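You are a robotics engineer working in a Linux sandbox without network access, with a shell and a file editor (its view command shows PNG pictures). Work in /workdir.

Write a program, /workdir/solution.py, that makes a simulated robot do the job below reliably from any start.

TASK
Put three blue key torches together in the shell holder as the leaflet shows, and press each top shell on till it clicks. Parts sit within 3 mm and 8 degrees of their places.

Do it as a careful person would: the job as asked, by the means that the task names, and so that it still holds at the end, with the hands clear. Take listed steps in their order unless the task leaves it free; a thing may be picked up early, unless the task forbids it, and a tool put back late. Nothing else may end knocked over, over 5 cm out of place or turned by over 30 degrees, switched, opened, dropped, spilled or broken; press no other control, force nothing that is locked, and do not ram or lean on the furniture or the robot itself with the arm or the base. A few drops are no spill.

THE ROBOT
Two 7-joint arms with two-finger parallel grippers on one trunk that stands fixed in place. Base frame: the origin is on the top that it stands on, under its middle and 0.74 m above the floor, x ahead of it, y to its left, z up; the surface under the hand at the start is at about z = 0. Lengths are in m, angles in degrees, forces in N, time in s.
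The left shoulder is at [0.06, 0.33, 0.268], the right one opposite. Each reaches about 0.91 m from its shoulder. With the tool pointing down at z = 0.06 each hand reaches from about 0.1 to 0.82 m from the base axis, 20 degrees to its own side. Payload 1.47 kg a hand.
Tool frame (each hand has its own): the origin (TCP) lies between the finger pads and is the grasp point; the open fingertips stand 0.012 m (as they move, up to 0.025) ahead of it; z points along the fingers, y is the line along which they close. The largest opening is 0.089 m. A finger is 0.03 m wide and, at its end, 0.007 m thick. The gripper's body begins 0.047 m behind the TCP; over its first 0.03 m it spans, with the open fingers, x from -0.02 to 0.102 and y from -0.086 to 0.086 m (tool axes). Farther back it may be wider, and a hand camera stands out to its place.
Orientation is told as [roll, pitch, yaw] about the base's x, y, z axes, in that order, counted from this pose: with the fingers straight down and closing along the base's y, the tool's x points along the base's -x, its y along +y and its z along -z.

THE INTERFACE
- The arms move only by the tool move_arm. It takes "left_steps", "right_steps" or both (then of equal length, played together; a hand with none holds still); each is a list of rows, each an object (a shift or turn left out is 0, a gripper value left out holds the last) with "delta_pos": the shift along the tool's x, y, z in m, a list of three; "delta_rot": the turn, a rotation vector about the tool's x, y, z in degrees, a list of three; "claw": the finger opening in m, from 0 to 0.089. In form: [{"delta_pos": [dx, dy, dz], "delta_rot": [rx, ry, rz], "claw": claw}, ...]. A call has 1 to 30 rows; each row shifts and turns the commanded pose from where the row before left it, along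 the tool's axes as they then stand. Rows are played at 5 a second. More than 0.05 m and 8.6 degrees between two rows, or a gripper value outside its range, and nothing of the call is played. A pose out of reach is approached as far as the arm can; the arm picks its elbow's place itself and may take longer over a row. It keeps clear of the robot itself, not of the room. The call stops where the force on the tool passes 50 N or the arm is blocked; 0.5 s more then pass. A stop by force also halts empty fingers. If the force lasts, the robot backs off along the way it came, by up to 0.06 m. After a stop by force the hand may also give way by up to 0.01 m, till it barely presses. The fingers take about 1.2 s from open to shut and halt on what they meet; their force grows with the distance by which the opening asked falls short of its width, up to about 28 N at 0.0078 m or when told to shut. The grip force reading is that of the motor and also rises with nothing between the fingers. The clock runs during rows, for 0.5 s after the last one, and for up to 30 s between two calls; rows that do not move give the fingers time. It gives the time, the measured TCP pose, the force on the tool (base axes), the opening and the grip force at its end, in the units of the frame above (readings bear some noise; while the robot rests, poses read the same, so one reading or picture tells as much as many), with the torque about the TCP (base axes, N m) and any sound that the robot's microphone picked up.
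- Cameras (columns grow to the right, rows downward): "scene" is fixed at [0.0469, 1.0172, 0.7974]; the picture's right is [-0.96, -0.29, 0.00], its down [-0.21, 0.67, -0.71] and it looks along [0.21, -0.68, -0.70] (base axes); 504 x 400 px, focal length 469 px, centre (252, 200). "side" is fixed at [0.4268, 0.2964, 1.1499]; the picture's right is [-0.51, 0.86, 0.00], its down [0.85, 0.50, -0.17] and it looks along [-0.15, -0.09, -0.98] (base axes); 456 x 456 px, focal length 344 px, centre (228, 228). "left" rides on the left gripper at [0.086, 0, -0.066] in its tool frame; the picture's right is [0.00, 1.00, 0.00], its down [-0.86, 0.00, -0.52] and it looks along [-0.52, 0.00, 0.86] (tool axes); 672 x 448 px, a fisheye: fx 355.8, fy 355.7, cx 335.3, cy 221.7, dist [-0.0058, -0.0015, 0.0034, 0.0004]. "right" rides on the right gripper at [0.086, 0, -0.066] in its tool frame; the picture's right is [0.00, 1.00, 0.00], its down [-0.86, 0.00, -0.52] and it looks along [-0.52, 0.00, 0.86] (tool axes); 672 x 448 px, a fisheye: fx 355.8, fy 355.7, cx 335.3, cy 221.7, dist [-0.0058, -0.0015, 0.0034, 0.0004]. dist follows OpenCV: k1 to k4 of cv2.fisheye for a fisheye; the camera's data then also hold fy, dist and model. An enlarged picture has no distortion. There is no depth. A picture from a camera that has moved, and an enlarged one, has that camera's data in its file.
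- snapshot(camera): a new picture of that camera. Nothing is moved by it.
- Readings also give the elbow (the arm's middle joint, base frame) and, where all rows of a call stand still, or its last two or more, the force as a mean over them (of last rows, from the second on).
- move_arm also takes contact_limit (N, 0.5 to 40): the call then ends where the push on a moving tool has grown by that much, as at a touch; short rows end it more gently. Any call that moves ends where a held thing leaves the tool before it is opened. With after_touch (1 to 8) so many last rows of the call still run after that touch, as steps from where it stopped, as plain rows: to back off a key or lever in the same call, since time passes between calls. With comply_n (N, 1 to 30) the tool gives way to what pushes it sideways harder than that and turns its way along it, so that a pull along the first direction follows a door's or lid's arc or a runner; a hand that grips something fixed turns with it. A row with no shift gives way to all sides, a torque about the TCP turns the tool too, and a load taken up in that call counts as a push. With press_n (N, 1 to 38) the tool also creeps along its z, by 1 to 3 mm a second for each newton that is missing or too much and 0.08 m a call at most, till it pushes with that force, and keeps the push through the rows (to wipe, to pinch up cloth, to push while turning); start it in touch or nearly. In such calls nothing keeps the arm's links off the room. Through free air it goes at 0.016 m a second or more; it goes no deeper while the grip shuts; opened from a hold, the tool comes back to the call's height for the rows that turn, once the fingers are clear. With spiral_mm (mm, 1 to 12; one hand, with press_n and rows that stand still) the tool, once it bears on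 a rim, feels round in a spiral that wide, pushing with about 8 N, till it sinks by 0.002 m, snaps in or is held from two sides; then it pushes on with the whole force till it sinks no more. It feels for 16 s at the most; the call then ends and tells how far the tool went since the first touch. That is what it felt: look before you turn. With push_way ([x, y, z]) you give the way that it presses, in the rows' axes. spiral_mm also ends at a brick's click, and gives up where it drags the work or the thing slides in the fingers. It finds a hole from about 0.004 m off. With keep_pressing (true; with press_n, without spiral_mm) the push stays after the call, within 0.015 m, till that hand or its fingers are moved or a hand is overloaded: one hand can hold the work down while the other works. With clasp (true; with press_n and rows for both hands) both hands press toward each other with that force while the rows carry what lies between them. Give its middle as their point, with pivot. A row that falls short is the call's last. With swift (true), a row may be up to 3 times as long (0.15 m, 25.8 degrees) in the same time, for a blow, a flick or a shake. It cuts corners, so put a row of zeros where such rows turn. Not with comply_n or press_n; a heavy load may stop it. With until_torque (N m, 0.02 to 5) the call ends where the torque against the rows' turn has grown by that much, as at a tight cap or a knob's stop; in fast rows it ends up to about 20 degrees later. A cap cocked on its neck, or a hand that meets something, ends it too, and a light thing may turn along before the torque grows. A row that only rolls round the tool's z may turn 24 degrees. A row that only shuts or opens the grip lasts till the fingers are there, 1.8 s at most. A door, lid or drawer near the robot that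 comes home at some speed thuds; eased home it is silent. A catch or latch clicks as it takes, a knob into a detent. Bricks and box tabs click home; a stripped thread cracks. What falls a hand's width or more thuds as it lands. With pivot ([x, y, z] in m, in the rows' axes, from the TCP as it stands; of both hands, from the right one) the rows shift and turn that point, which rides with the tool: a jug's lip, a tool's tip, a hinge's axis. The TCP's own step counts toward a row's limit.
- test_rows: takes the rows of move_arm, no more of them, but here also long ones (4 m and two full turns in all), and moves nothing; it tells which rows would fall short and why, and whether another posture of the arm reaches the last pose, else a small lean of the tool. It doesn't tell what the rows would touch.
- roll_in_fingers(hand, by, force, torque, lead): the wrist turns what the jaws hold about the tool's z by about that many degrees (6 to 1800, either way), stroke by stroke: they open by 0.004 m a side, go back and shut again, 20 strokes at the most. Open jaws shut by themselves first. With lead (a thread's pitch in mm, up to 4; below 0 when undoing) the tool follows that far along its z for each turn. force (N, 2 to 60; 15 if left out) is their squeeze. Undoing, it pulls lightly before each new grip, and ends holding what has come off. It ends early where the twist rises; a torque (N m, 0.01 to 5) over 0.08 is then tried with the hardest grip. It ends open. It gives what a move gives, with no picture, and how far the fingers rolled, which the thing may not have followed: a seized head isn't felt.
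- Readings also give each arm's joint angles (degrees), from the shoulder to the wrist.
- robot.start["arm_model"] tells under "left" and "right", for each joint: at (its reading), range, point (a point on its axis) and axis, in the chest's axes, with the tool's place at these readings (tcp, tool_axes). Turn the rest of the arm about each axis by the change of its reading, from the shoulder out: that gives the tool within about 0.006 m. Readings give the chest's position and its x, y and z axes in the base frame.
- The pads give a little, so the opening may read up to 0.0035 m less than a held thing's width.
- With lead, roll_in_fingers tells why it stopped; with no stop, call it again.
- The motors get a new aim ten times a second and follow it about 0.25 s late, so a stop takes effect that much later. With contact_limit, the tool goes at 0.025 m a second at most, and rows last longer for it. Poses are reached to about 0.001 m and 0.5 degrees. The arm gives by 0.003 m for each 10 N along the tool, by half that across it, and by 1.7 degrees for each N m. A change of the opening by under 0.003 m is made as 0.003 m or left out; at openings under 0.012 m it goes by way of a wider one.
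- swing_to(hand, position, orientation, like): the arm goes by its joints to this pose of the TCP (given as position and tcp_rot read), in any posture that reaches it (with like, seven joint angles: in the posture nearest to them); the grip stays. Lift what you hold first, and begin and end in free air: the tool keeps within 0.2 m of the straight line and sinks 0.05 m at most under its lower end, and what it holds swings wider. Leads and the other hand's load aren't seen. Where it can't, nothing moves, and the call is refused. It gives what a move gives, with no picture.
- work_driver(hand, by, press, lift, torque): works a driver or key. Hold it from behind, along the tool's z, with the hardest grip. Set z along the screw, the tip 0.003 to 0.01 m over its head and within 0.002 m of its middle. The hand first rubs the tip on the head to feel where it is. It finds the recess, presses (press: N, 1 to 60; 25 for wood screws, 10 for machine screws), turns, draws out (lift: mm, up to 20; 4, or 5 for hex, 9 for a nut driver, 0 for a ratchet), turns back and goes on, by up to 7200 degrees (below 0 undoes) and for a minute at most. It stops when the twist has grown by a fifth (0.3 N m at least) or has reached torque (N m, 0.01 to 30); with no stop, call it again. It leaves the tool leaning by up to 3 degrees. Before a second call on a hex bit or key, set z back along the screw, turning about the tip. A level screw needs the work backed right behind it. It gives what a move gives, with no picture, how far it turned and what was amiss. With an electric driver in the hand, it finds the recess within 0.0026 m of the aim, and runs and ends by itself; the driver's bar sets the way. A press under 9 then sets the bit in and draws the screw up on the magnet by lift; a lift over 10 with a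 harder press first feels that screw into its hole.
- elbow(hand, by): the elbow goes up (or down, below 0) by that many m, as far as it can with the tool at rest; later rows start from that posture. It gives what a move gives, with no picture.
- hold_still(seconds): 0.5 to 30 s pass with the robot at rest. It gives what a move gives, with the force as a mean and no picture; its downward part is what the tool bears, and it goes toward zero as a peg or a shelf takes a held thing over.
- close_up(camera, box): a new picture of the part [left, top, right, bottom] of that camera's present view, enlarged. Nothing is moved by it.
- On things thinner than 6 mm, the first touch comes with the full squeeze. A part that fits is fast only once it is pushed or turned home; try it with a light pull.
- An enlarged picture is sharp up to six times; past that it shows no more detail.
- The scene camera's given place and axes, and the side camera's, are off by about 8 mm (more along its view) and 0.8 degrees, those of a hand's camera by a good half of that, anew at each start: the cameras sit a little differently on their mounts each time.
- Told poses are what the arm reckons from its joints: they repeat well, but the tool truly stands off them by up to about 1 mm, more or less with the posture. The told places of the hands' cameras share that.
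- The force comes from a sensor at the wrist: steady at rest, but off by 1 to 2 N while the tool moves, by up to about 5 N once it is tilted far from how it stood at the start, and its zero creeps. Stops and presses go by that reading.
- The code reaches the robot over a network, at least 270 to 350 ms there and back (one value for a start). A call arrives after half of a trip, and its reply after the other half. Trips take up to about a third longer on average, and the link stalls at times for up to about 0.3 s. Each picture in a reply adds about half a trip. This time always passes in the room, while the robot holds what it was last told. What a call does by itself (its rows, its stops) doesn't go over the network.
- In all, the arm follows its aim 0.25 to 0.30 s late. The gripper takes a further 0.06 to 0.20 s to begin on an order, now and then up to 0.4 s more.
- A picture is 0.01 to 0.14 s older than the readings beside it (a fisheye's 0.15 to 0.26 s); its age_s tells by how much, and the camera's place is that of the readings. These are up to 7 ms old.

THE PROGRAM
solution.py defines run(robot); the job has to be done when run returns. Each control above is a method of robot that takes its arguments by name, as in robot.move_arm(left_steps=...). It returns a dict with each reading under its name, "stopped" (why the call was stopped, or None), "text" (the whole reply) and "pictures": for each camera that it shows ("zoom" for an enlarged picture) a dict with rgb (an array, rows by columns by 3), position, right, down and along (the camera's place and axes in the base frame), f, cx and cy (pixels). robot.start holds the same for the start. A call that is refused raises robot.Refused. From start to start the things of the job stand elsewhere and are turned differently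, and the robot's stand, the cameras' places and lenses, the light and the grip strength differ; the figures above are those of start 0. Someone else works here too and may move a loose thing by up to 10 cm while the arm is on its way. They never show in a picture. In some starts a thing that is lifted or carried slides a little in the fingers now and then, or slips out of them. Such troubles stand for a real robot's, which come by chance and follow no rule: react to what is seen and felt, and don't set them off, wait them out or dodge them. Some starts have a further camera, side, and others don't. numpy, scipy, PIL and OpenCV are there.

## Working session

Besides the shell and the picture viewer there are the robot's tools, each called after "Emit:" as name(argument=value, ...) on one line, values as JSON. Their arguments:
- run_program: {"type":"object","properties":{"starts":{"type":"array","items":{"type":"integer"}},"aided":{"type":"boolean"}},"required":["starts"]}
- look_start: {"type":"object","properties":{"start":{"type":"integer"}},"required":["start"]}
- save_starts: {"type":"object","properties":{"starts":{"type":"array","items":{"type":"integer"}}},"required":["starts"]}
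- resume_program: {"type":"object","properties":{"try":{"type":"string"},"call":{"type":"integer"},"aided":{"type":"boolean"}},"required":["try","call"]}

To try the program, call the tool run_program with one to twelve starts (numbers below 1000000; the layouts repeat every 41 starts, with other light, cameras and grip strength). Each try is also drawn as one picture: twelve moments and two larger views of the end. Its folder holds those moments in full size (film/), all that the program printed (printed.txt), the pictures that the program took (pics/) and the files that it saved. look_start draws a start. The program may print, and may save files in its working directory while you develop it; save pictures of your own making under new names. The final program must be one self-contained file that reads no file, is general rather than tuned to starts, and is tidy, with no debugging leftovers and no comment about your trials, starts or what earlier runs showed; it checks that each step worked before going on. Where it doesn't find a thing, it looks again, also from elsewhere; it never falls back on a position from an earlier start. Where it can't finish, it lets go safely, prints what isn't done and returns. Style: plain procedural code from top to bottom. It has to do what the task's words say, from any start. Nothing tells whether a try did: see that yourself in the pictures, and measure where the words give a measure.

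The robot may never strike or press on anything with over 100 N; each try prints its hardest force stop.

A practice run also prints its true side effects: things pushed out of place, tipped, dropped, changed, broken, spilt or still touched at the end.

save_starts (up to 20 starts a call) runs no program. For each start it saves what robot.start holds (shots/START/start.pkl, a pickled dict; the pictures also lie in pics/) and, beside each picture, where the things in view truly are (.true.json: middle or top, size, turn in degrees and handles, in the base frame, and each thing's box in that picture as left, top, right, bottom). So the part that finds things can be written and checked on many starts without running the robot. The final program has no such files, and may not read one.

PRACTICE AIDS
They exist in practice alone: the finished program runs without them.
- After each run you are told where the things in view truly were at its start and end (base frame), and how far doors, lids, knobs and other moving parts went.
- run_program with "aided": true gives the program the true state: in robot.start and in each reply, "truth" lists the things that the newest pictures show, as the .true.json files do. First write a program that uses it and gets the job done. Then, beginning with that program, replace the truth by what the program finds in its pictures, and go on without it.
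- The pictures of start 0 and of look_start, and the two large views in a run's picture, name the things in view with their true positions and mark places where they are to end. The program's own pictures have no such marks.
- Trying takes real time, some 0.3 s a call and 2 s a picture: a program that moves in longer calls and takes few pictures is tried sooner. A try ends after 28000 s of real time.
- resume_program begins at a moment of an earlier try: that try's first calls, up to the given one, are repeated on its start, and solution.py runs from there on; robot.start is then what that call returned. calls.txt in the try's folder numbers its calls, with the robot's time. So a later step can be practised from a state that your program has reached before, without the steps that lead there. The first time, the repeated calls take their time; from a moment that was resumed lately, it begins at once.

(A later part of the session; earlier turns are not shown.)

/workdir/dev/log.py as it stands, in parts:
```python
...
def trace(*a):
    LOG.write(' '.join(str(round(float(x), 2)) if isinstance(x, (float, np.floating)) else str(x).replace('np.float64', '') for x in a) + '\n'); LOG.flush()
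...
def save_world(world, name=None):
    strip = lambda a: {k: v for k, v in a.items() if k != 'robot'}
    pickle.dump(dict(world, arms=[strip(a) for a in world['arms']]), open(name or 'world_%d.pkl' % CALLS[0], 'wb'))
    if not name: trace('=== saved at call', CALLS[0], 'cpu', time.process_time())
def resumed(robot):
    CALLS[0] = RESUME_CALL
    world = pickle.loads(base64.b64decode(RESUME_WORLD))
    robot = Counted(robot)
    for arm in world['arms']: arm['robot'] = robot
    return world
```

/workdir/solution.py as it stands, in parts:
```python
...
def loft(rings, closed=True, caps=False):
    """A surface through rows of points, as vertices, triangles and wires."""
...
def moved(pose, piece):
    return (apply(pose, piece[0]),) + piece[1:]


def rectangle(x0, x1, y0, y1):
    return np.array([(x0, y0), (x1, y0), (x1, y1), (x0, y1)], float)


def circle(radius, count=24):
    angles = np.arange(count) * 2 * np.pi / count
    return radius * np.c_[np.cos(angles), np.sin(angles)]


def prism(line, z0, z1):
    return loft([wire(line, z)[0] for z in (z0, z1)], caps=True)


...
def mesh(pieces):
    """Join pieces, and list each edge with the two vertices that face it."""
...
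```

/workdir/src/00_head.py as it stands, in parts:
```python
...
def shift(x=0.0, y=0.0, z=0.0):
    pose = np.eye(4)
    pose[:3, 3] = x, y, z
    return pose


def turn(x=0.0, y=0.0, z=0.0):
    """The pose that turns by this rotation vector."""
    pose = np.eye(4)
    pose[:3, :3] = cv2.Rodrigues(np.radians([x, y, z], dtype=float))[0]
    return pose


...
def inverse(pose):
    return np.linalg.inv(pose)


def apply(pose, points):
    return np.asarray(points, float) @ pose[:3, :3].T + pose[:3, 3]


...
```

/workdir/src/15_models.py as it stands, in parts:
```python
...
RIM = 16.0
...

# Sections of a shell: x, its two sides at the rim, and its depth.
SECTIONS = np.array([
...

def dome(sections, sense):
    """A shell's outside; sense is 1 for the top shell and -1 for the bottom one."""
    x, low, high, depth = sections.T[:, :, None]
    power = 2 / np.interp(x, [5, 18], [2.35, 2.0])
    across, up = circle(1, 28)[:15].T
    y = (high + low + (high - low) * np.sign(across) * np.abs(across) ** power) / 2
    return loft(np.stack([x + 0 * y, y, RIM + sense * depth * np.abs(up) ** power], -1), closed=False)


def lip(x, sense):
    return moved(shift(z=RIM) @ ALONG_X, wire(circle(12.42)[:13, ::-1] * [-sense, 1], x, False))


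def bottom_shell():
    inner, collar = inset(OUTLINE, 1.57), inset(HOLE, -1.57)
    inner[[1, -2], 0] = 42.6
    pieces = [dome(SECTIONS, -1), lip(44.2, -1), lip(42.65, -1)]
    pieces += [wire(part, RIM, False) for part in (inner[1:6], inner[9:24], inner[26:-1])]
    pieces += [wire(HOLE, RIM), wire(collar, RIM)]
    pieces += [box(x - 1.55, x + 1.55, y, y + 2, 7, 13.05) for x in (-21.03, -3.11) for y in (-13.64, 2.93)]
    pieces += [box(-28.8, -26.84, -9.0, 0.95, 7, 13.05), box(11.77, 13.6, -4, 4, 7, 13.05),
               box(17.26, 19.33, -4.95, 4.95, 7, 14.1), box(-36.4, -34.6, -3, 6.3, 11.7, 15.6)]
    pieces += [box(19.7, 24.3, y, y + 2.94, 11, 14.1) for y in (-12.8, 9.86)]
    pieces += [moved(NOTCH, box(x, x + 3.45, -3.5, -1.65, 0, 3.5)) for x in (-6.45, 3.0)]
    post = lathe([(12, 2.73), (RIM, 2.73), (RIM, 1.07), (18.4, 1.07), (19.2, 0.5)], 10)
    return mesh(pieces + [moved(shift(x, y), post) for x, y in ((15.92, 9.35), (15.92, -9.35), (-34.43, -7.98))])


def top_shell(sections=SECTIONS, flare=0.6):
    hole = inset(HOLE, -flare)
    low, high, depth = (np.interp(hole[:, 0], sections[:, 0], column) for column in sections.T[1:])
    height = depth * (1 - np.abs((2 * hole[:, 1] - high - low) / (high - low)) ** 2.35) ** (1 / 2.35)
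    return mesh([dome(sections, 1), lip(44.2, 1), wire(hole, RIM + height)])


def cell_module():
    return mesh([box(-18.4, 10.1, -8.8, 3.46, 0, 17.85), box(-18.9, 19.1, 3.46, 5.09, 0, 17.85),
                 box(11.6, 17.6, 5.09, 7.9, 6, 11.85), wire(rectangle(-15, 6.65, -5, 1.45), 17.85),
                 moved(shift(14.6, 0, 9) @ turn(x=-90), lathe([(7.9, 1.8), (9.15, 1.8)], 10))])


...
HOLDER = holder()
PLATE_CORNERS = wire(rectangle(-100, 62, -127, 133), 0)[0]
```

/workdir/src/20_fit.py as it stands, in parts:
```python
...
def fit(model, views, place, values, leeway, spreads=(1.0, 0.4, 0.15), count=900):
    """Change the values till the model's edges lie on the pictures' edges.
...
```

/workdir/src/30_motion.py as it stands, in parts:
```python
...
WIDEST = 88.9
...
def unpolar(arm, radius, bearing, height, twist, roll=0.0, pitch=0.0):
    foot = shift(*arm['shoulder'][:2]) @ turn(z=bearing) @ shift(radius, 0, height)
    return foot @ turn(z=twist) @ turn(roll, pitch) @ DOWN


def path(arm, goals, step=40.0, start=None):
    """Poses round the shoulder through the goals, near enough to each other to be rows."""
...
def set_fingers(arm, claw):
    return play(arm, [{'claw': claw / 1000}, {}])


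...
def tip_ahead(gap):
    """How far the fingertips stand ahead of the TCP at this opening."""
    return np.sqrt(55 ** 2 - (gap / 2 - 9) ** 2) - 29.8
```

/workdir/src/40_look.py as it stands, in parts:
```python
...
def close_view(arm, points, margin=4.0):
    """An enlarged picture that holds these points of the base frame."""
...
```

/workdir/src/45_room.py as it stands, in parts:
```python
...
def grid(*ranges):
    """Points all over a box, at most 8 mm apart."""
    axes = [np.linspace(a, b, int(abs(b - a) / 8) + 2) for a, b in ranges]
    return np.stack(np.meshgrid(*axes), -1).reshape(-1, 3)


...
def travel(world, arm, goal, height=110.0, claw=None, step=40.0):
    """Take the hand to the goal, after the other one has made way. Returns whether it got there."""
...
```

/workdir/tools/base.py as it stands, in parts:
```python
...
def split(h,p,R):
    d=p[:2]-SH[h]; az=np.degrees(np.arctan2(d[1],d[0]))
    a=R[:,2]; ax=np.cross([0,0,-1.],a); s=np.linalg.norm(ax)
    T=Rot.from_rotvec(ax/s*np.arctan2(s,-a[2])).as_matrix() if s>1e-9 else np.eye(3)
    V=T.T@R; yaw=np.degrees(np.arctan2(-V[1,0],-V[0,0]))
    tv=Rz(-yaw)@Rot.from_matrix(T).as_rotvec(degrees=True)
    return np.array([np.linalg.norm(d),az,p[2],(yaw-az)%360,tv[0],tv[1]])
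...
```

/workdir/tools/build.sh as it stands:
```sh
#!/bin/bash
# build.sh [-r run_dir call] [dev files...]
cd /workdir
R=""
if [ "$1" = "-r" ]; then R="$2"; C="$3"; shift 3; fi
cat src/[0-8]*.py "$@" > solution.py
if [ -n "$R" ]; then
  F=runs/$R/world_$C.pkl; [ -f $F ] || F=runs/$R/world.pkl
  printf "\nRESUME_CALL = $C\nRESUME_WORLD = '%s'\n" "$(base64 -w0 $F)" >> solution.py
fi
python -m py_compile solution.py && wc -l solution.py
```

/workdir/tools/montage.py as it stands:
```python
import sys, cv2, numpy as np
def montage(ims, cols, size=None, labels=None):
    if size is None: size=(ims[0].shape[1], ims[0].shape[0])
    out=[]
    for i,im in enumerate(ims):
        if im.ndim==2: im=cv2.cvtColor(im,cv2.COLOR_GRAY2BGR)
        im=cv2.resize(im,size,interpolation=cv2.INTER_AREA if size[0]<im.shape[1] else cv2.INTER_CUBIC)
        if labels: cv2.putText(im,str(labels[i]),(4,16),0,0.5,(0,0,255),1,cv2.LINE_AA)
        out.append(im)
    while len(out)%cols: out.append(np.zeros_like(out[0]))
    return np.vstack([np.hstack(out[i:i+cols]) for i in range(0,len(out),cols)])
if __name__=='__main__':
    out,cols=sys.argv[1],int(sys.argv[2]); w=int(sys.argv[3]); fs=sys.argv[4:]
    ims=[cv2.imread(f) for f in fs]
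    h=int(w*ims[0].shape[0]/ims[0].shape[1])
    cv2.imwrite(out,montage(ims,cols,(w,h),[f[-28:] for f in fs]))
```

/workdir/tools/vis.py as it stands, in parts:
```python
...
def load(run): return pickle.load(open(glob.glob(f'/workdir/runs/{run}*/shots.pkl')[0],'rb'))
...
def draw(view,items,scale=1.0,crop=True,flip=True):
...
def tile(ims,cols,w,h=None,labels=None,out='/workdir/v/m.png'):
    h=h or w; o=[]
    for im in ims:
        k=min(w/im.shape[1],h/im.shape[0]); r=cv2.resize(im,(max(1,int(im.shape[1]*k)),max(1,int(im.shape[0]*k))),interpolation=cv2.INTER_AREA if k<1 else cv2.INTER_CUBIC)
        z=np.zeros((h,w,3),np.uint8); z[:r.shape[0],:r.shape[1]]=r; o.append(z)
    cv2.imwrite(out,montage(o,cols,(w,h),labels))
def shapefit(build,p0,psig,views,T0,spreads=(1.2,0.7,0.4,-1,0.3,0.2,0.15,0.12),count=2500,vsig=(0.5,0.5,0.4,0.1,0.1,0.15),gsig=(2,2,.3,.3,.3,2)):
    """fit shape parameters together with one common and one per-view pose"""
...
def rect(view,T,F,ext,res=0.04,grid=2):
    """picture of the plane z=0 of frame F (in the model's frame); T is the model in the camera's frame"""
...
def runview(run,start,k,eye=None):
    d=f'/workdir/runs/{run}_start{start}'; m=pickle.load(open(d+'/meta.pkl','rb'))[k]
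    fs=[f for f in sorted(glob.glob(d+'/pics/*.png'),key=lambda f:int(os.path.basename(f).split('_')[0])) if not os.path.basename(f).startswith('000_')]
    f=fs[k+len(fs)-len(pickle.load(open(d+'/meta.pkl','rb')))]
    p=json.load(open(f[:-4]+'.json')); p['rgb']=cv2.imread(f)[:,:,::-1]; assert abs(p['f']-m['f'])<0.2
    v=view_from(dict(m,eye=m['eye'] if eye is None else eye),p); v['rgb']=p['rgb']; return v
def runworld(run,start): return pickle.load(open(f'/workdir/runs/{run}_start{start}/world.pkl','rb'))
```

View /workdir/v/m.png

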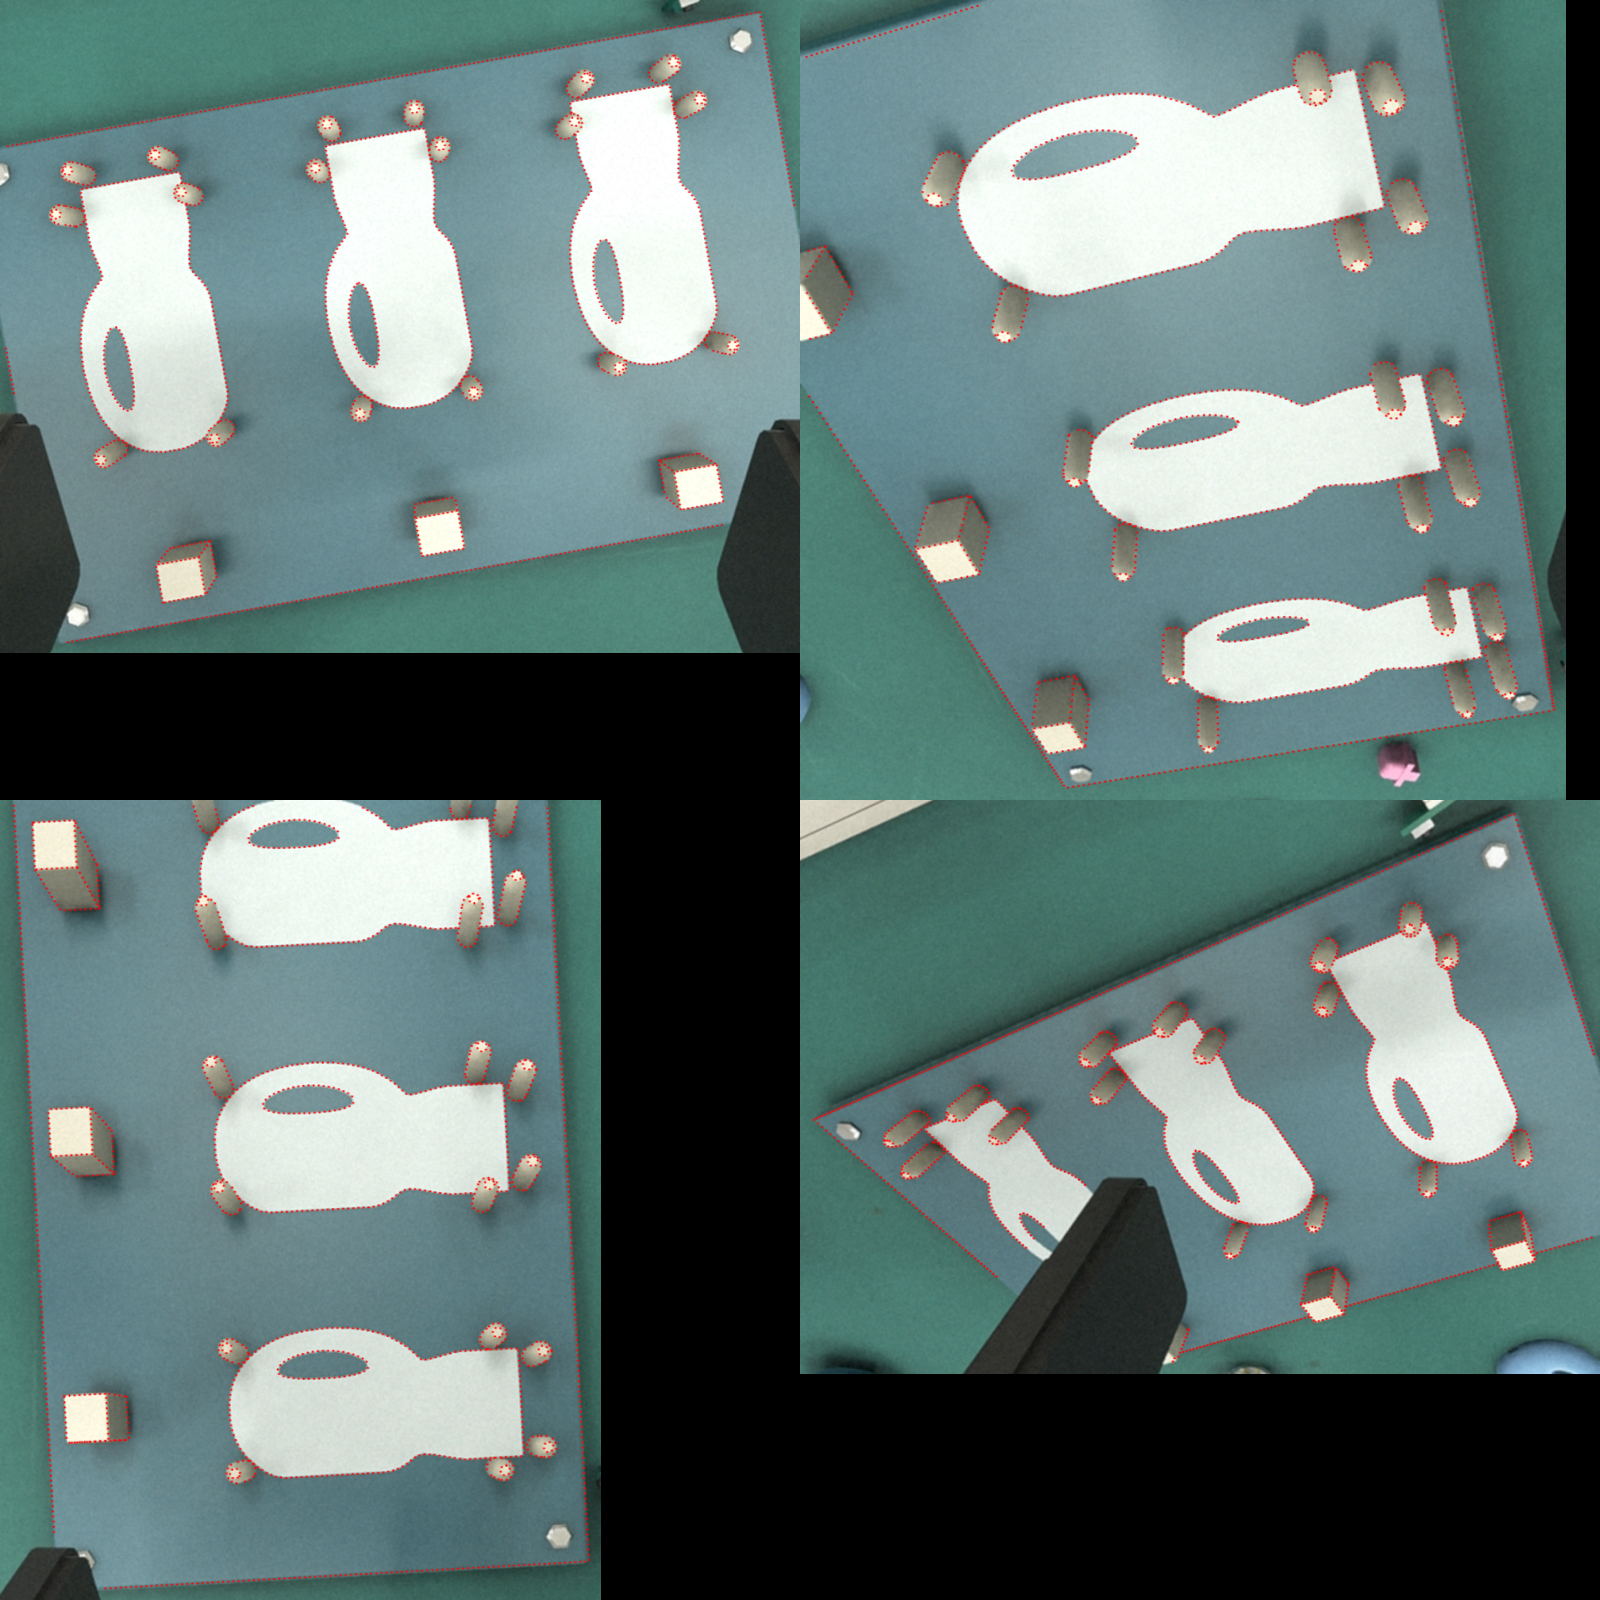

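```bash
cd /workdir; python - <<'E'
import re
s=open('src/15_models.py').read()
a=s.index("# Sections of a shell"); b=s.index("HOLE = ")
s=s[:a]+'''# Sections of a shell: x, its two sides at the rim and its depth, before its side and back are cut flat.
SECTIONS = np.array([
    (-43.8, -1.0, 4.3, 2.6), (-43.4, -3.6, 6.8, 3.8), (-42.7, -6.2, 9.65, 5.65), (-41.5, -9.0, 12.4, 7.7),
    (-39.5, -12.1, 15.45, 9.9), (-37, -14.65, 18.05, 11.9), (-34, -16.95, 20.3, 13.6), (-31, -18.7, 21.95, 14.75),
    (-28, -20.0, 23.2, 15.65), (-24, -21.2, 24.4, 16.45), (-19, -21.9, 25.2, 17.15), (-13, -22.2, 25.5, 17.45),
    (-7, -21.9, 25.25, 17.3), (-2, -21.15, 24.5, 16.7), (2, -20.1, 23.4, 15.8), (5, -18.8, 22.15, 15.0),
    (8, -17.15, 20.45, 13.9), (11, -15.0, 18.2, 13.2), (13, -14.05, 16.2, 13.5), (15, -14.1, 14.3, 13.65),
    (18, -14.6, 14.6, 14.4), (22, -15.5, 15.5, 15.3), (26, -16.3, 16.3, 16.1), (43.5, -16.35, 16.35, 16.15),
    (44.2, -15.9, 15.9, 15.9)])
FLAT_SIDE = -18.9
OUTLINE = np.maximum(np.vstack([SECTIONS[::-1, [0, 2]], SECTIONS[:, [0, 1]]]), [-99, FLAT_SIDE])
'''+s[b:]
a=s.index("def dome("); b=s.index("def lip(")
s=s[:a]+'''def dome(sense):
    """A shell's outside; sense is 1 for the top shell and -1 for the bottom one."""
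    x, low, high, depth = SECTIONS.T[:, :, None]
    power = np.interp(x, [8, 18], [0.9, 0.99])
    across, up = circle(1, 32)[:17].T
    y = (high + low + (high - low) * np.sign(across) * np.abs(across) ** power) / 2
    y = 0.55 * np.logaddexp(y / 0.55, FLAT_SIDE / 0.55)
    z = -0.55 * np.logaddexp(-depth * np.abs(up) ** power / 0.55, -16.15 / 0.55)
    return loft(np.stack([x + 0 * y, y, RIM + sense * z], -1), closed=False)


'''+s[b:]
s=s.replace("dome(SECTIONS, -1)","dome(-1)")
a=s.index("def top_shell("); b=s.index("def cell_module(")
s=s[:a]+'''def top_shell():
    return mesh([dome(1), lip(44.2, 1)])


'''+s[b:]
s=s.replace("rectangle(-100, 62, -127, 133)","rectangle(-99, 62, -129, 129)")
open('src/15_models.py','w').write(s)
E
cat > dev/fingers.py <<'E'

def run(robot):
    world = resumed(robot)
    for arm in world['arms']:
        travel(world, arm, unpolar(arm, 330, 60 * arm['side'], 200, 180, 0, 0), 200, WIDEST)
        for gap in (WIDEST, 50, 24):
            set_fingers(arm, gap)
            for side in (1, -1):
                pts = grid((-16, 16), (side * gap / 2, side * (gap / 2 + 8)), (tip_ahead(gap) - 22, tip_ahead(gap)))
                close_view(arm, apply(arm['pose'], pts), 5)
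                trace(arm['hand'], gap, arm['gap'], side)
        set_fingers(arm, WIDEST)
    save_world(world)
E
tools/build.sh -r 010_start0 71 dev/log.py dev/fingers.py
```

```text
930 solution.py
```

Emit:
resume_program(try="010_start0", call=71)

```text
start 0: the program ran to its end; ended at 196 s after 23 calls; force stops 0; side effects: none; picture: runs/012_start0/film.png
truly, at the start (base frame, m): bottom shell middle [0.299, 0.538, 0.01], turned 149.0 degrees; cell module middle [0.462, 0.151, 0.009], turned 101.0 degrees; lamp reflector middle [0.245, 0.347, 0.012], turned -34.0 degrees; large button middle [0.395, 0.118, 0.004], turned 59.0 degrees; swivel ring middle [0.268, 0.071, 0.013], turned 0.0 degrees; bottom shell middle [0.493, 0.687, 0.01], turned -55.0 degrees; cell module middle [0.174, 0.293, 0.009], turned 59.0 degrees; lamp reflector middle [0.161, 0.054, 0.012], turned 130.0 degrees; large button middle [0.161, 0.561, 0.004], turned 88.0 degrees; swivel ring middle [0.268, 0.015, 0.013], turned 0.0 degrees; bottom shell middle [0.421, 0.503, 0.01], turned 121.0 degrees; cell module middle [0.113, 0.612, 0.009], turned 93.0 degrees; lamp reflector middle [0.451, -0.147, 0.012], turned 31.0 degrees; large button middle [0.148, 0.477, 0.004], turned -86.0 degrees; swivel ring middle [0.268, -0.041, 0.013], turned 0.0 degrees; top shell middle [0.179, 0.201, 0.008], turned -159.0 degrees
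truly, at the end (base frame, m): bottom shell middle [0.299, 0.538, 0.01], turned 149.0 degrees; cell module middle [0.462, 0.151, 0.009], turned 101.0 degrees; lamp reflector middle [0.245, 0.347, 0.012], turned -34.0 degrees; large button middle [0.395, 0.118, 0.004], turned 59.0 degrees; swivel ring middle [0.268, 0.071, 0.013], turned 0.0 degrees; bottom shell middle [0.493, 0.687, 0.01], turned -55.0 degrees; cell module middle [0.174, 0.293, 0.009], turned 59.0 degrees; lamp reflector middle [0.161, 0.054, 0.012], turned 130.0 degrees; large button middle [0.161, 0.561, 0.004], turned 88.0 degrees; swivel ring middle [0.268, 0.015, 0.013], turned 0.0 degrees; bottom shell middle [0.421, 0.503, 0.01], turned 121.0 degrees; cell module middle [0.113, 0.612, 0.009], turned 93.0 degrees; lamp reflector middle [0.451, -0.147, 0.012], turned 31.0 degrees; large button middle [0.148, 0.477, 0.004], turned -86.0 degrees; swivel ring middle [0.268, -0.041, 0.013], turned 0.0 degrees; top shell middle [0.179, 0.201, 0.008], turned -159.0 degrees
```

```bash
cd /workdir; cat runs/012_start0/log.txt; python - <<'E'
import sys; sys.path.insert(0,'tools')
from vis import *
vs=[runview('012',0,k) for k in range(12)]
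g=lambda im:(255*(im[:,:,::-1]/255.)**0.6).astype(np.uint8)
tile([np.ascontiguousarray(g(vs[k]['rgb'])) for k in (0,1,2,4,6,7)],3,520)
E
```

```text
[0] left 88.9 88.8 1
[1] left 88.9 88.8 -1
[2] left 50 50.1 1
[3] left 50 50.1 -1
[4] left 24 24.1 1
[5] left 24 24.1 -1
[6] right 88.9 88.8 1
[7] right 88.9 88.8 -1
[8] right 50 50.1 1
[9] right 50 50.1 -1
[10] right 24 24.1 1
[11] right 24 24.1 -1
=== saved at call 94 cpu 1.09
```

View /workdir/v/m.png

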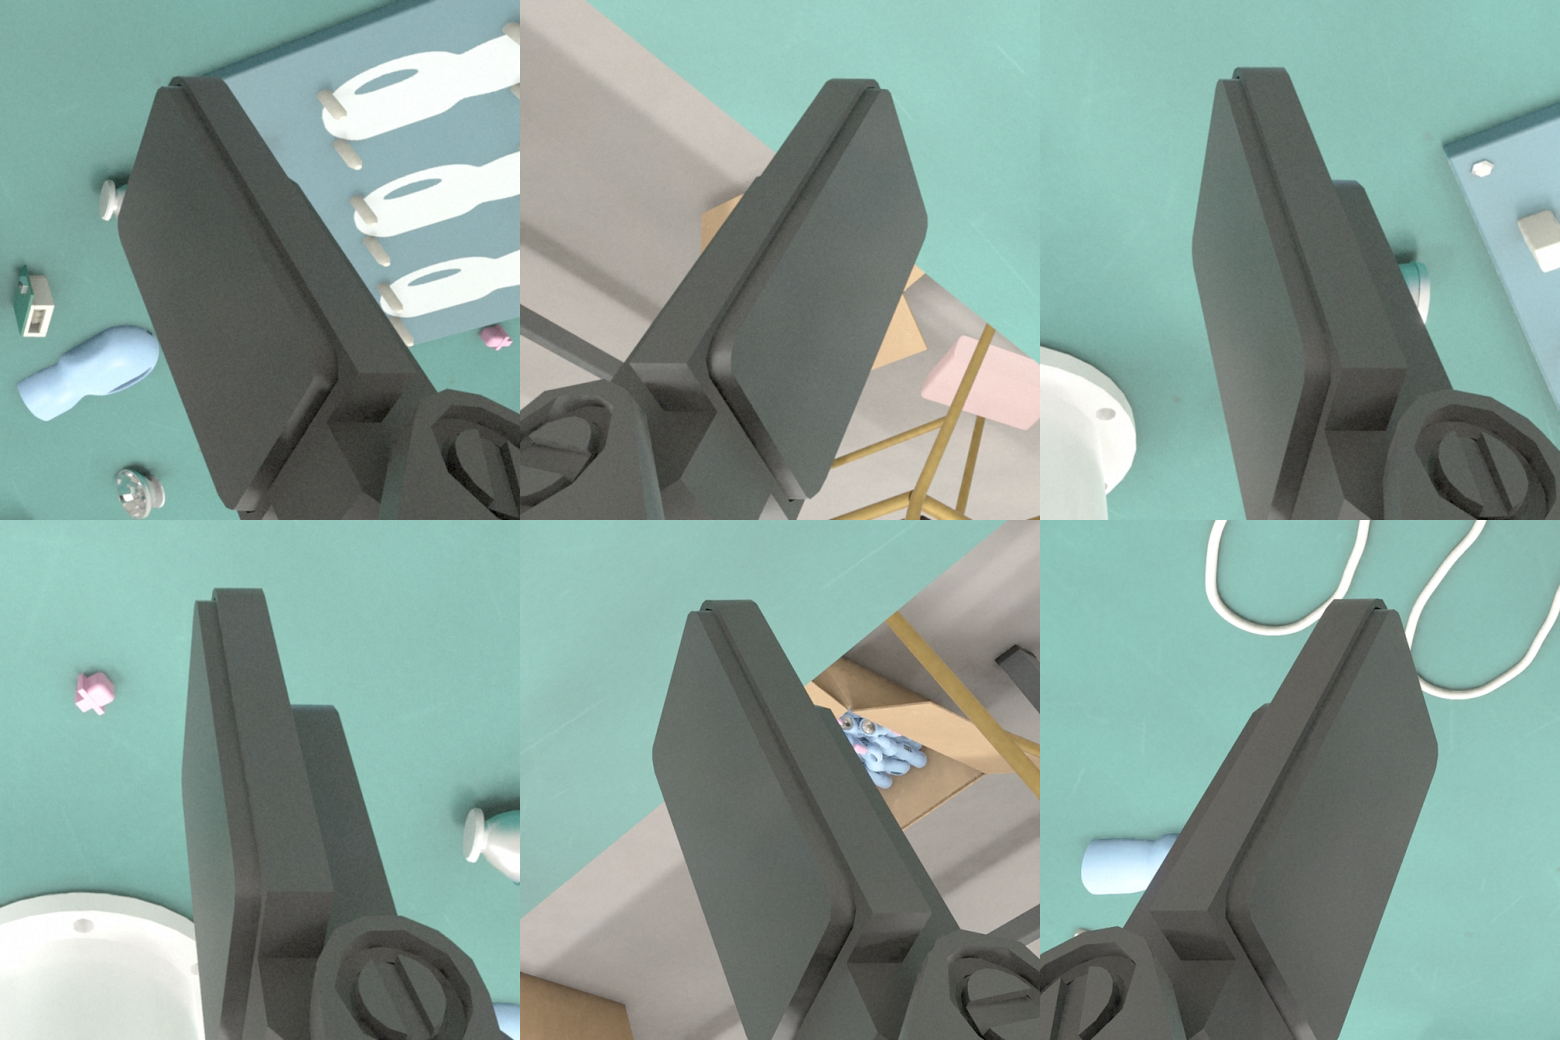

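```bash
cd /workdir; cat > tools/fit_finger.py <<'E'
import sys; sys.path.insert(0,'tools')
from vis import *
meta=pickle.load(open('runs/012_start0/meta.pkl','rb'))
def plate(half,z0,z1,r,y0,y1):
    angles=np.radians(np.arange(16)//4*90+np.arange(16)%4*30)
    corners=np.repeat([(half-r,z1-r),(r-half,z1-r),(r-half,z0+r),(half-r,z0+r)],4,0)
    return moved(turn(x=90),prism(corners+r*np.c_[np.cos(angles),np.sin(angles)],-y1,-y0))
def build(p):
    return mesh([plate(p[0],p[1],p[2],p[3],p[4],p[5]),plate(p[6],p[7],p[8],p[9],p[5],p[10])])
p0=np.array([15,-38,-1,3,0,2,16,-38,0,3,7.])
for arm,ks in (('left',range(6)),('right',range(6,12))):
    vs=[]
    for k in ks:
        v=runview('012',0,k); m=meta[k]
        F=turn(z=180*(k%2))@shift(0,m['gap']/2,tip_ahead(m['gap']))
        v['pose']=inverse(F)@m['eye']; v['screens']=np.zeros((0,3,3)); v['F']=F; v['eye']=m['eye']; vs.append(v)
    if arm=='left':
        p,Ts=shapefit(build,p0,np.ones(11),vs,np.eye(4),spreads=(-1,1.5,1,0.7,0.5,0.3,0.2,0.15,0.12),count=1500,vsig=(0.1,0.1,0.1,0.1,0.1,0.1),gsig=(.01,)*6)
        print(p)
        for v in vs: v['rgb']=(255*(v['rgb']/255.)**0.6).astype(np.uint8)
        tile([draw(v,[(build(p),T)],flip=False) for v,T in zip(vs,Ts)],3,520)
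    for pair in range(3):
        vals,found=fit(build(p),vs[2*pair:2*pair+2],lambda x,v:inverse(shift(*x)@v['eye'])@v['F'],np.zeros(3),np.full(3,5.),(2,1,0.5,0.25,0.15))
        print(arm,pair,vals,found)
E
python tools/fit_finger.py
```

```text
found 0.535 g [ 0.    0.   -0.    0.01 -0.01  0.01]
[[ 0.19  0.03  0.28 -0.13 -0.3   0.08]
 [ 0.41  0.19  0.46  0.02 -0.29  0.62]
 [ 0.28 -0.41 -0.23  0.24  0.27  0.89]
 [-0.56 -0.47 -0.07  0.39 -0.27 -0.7 ]
 [-0.38  0.31 -0.23  0.11  0.03  0.42]
 [ 0.37  0.36 -0.23  0.14 -0.05 -0.33]]
[ 17.07 -39.48   0.83   2.84   1.07   1.07  17.1  -39.48   0.79   5.04   6.32]
left 0 [-0.35  0.03 -0.31] 0.6302740339204537
left 1 [1.43 0.06 0.29] 0.2936376393775365
left 2 [-2.01  0.    1.93] 0.38364769659233605
right 0 [-0.27  0.03  0.53] 0.5692343853672965
right 1 [-0.02 -0.45  1.17] 0.41382119916317145
right 2 [-3.07 -0.4   3.08] 0.36174902014487514
```

View /workdir/v/m.png

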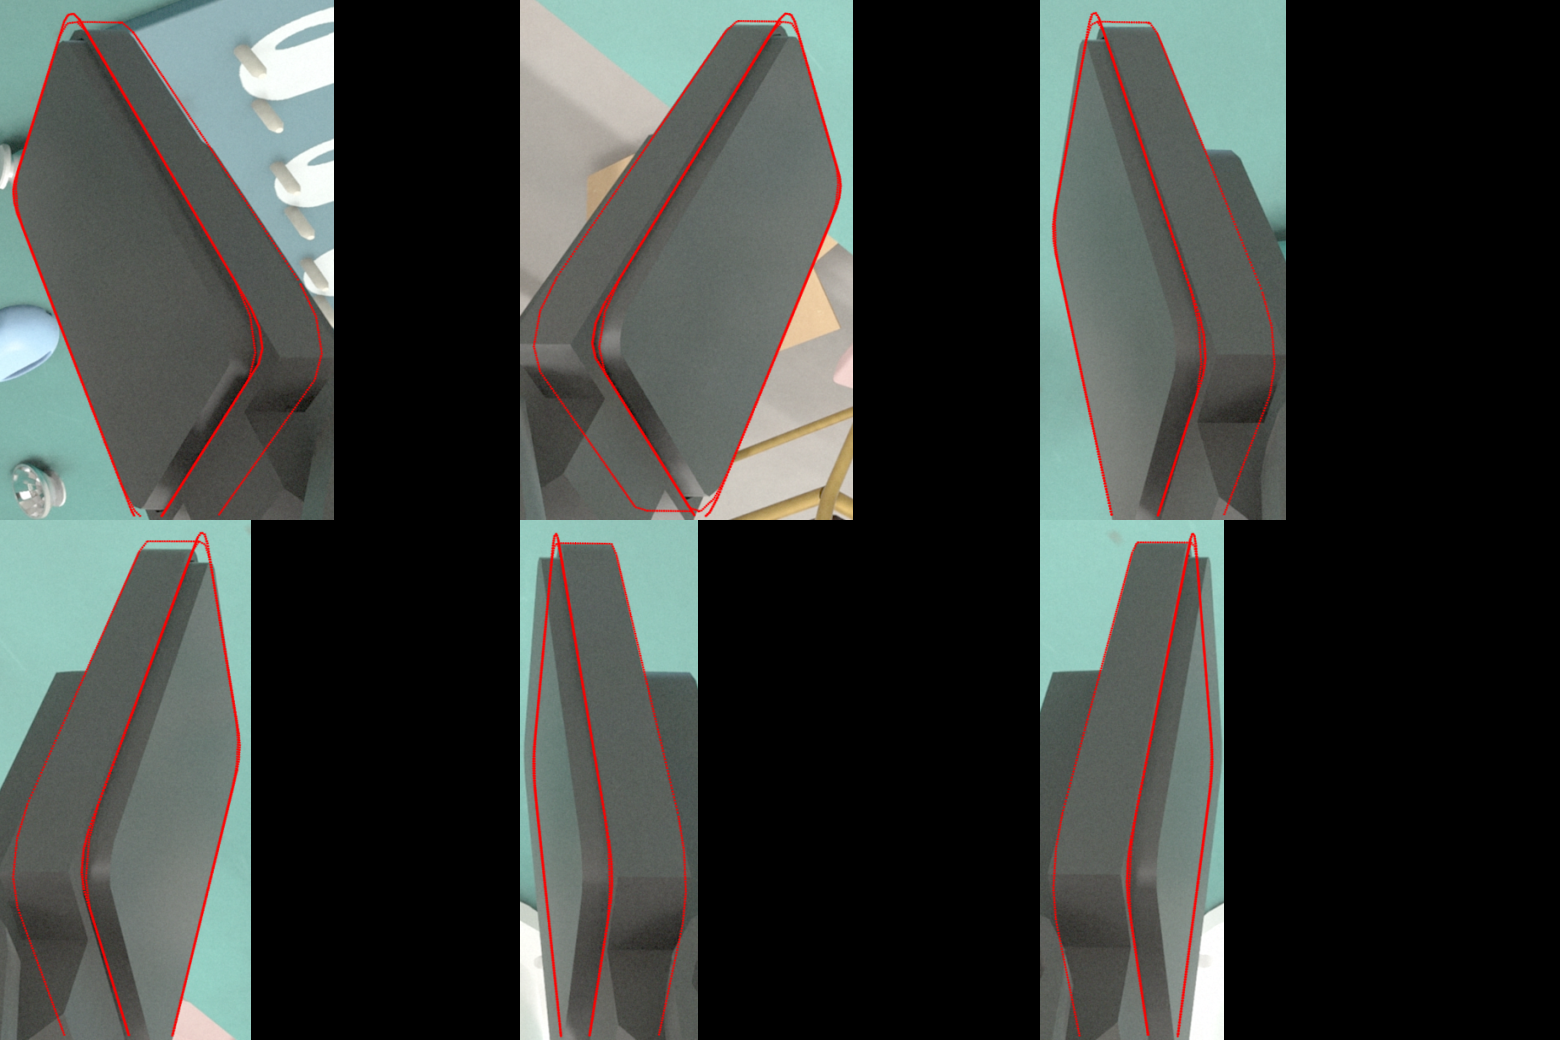

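```bash
cd /workdir; cat > tools/t2.py <<'E'
exec(open('tools/fit_finger.py').read().split("p0=np")[0])
ims=[]
def fv(k):
    v=runview('012',0,k); m=meta[k]
    F=turn(z=180*(k%2))@shift(0,m['gap']/2,tip_ahead(m['gap']))
    v['pose']=inverse(F)@m['eye']; v['screens']=np.zeros((0,3,3)); v['F']=F; v['eye']=m['eye']
    v['rgb']=(255*(v['rgb']/255.)**0.6).astype(np.uint8); return v
for k in (0,1,2,3):
    v=fv(k); ims.append(rect(v,inverse(v['pose']),turn(x=90),(-20,20,-44,4),0.08,4))
for k in (0,2,4):
    v=fv(k); ims.append(rect(v,inverse(v['pose']),shift(16)@turn(x=90)@turn(y=90),(-6,14,-44,4),0.08,2))
tile(ims,4,400,600)
E
python tools/t2.py
```

```text
(no output)
```

View /workdir/v/m.png

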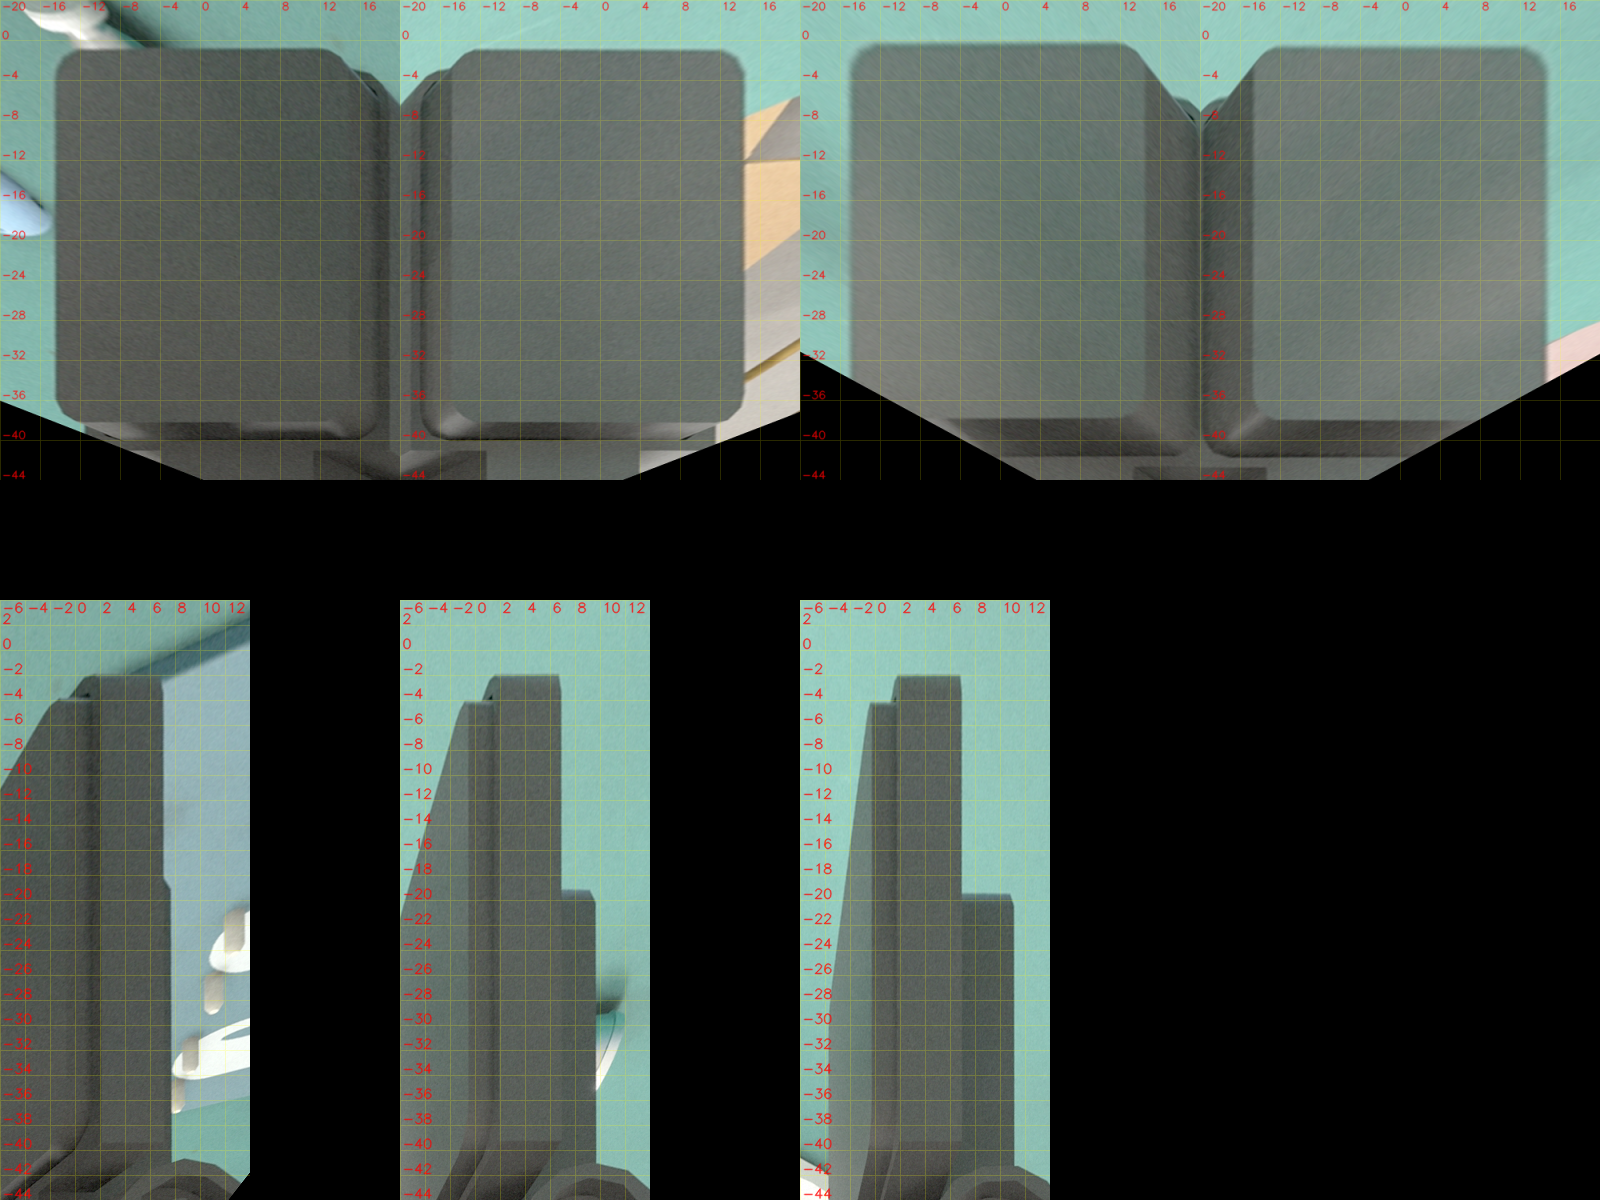

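```bash
cd /workdir; sed -i 's/^p0=np.array.*/p0=np.array([14.7,-38.2,-0.9,3,0,1.9,16,-39.5,0,4.5,6.8])/; s/np.ones(11),vs,np.eye(4),spreads=(-1,1.5,1,0.7,0.5,0.3,0.2,0.15,0.12)/np.full(11,0.3),vs,np.eye(4),spreads=(0.4,-1,0.3,0.2,0.15,0.12,0.1)/; s/vsig=(0.1,0.1,0.1,0.1,0.1,0.1)/vsig=(0.1,0.1,0.2,0.03,0.03,0.03)/; s/(2,1,0.5,0.25,0.15))/(1,0.5,0.25,0.15))/' tools/fit_finger.py; python tools/fit_finger.py
```

```text
found 0.666 g [-0.    0.    0.    0.01  0.   -0.  ]
[[ 0.19  0.03 -0.14  0.02 -0.02  0.01]
 [-0.16  0.09 -0.12  0.03  0.02 -0.  ]
 [-0.01 -0.06  0.13  0.01 -0.01 -0.01]
 [ 0.01  0.03  0.11  0.02  0.01  0.01]
 [-0.12 -0.04  0.25 -0.   -0.   -0.03]
 [ 0.08  0.    0.16  0.02  0.    0.03]]
[ 14.72 -38.08  -0.72   2.85  -0.04   2.09  15.72 -39.2    0.27   2.96   7.08]
left 0 [-0.29  0.02  0.19] 0.5986317502795632
left 1 [ 0.02  0.05 -0.13] 0.7212997454812008
left 2 [ 0.18  0.04 -0.27] 0.7372426759211249
right 0 [-0.46 -0.11  1.06] 0.6179783419586818
right 1 [-0.12 -0.18  0.71] 0.6562551358843378
right 2 [ 0.03 -0.2   0.53] 0.6508997811766364
```

```bash
cd /workdir; python - <<'E'
import sys; sys.path.insert(0,'tools')
from vis import *
w=runworld('010',0); v=runview('010',0,24)
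r=[t for t in w['things'] if t['kind']=='swivel ring'][1]
T=inverse(v['pose'])@r['pose']
tile([rect(v,T,shift(z=-9),(-50,100,-100,100),0.2,10)],1,750,1000)
E
```

```text
(no output)
```

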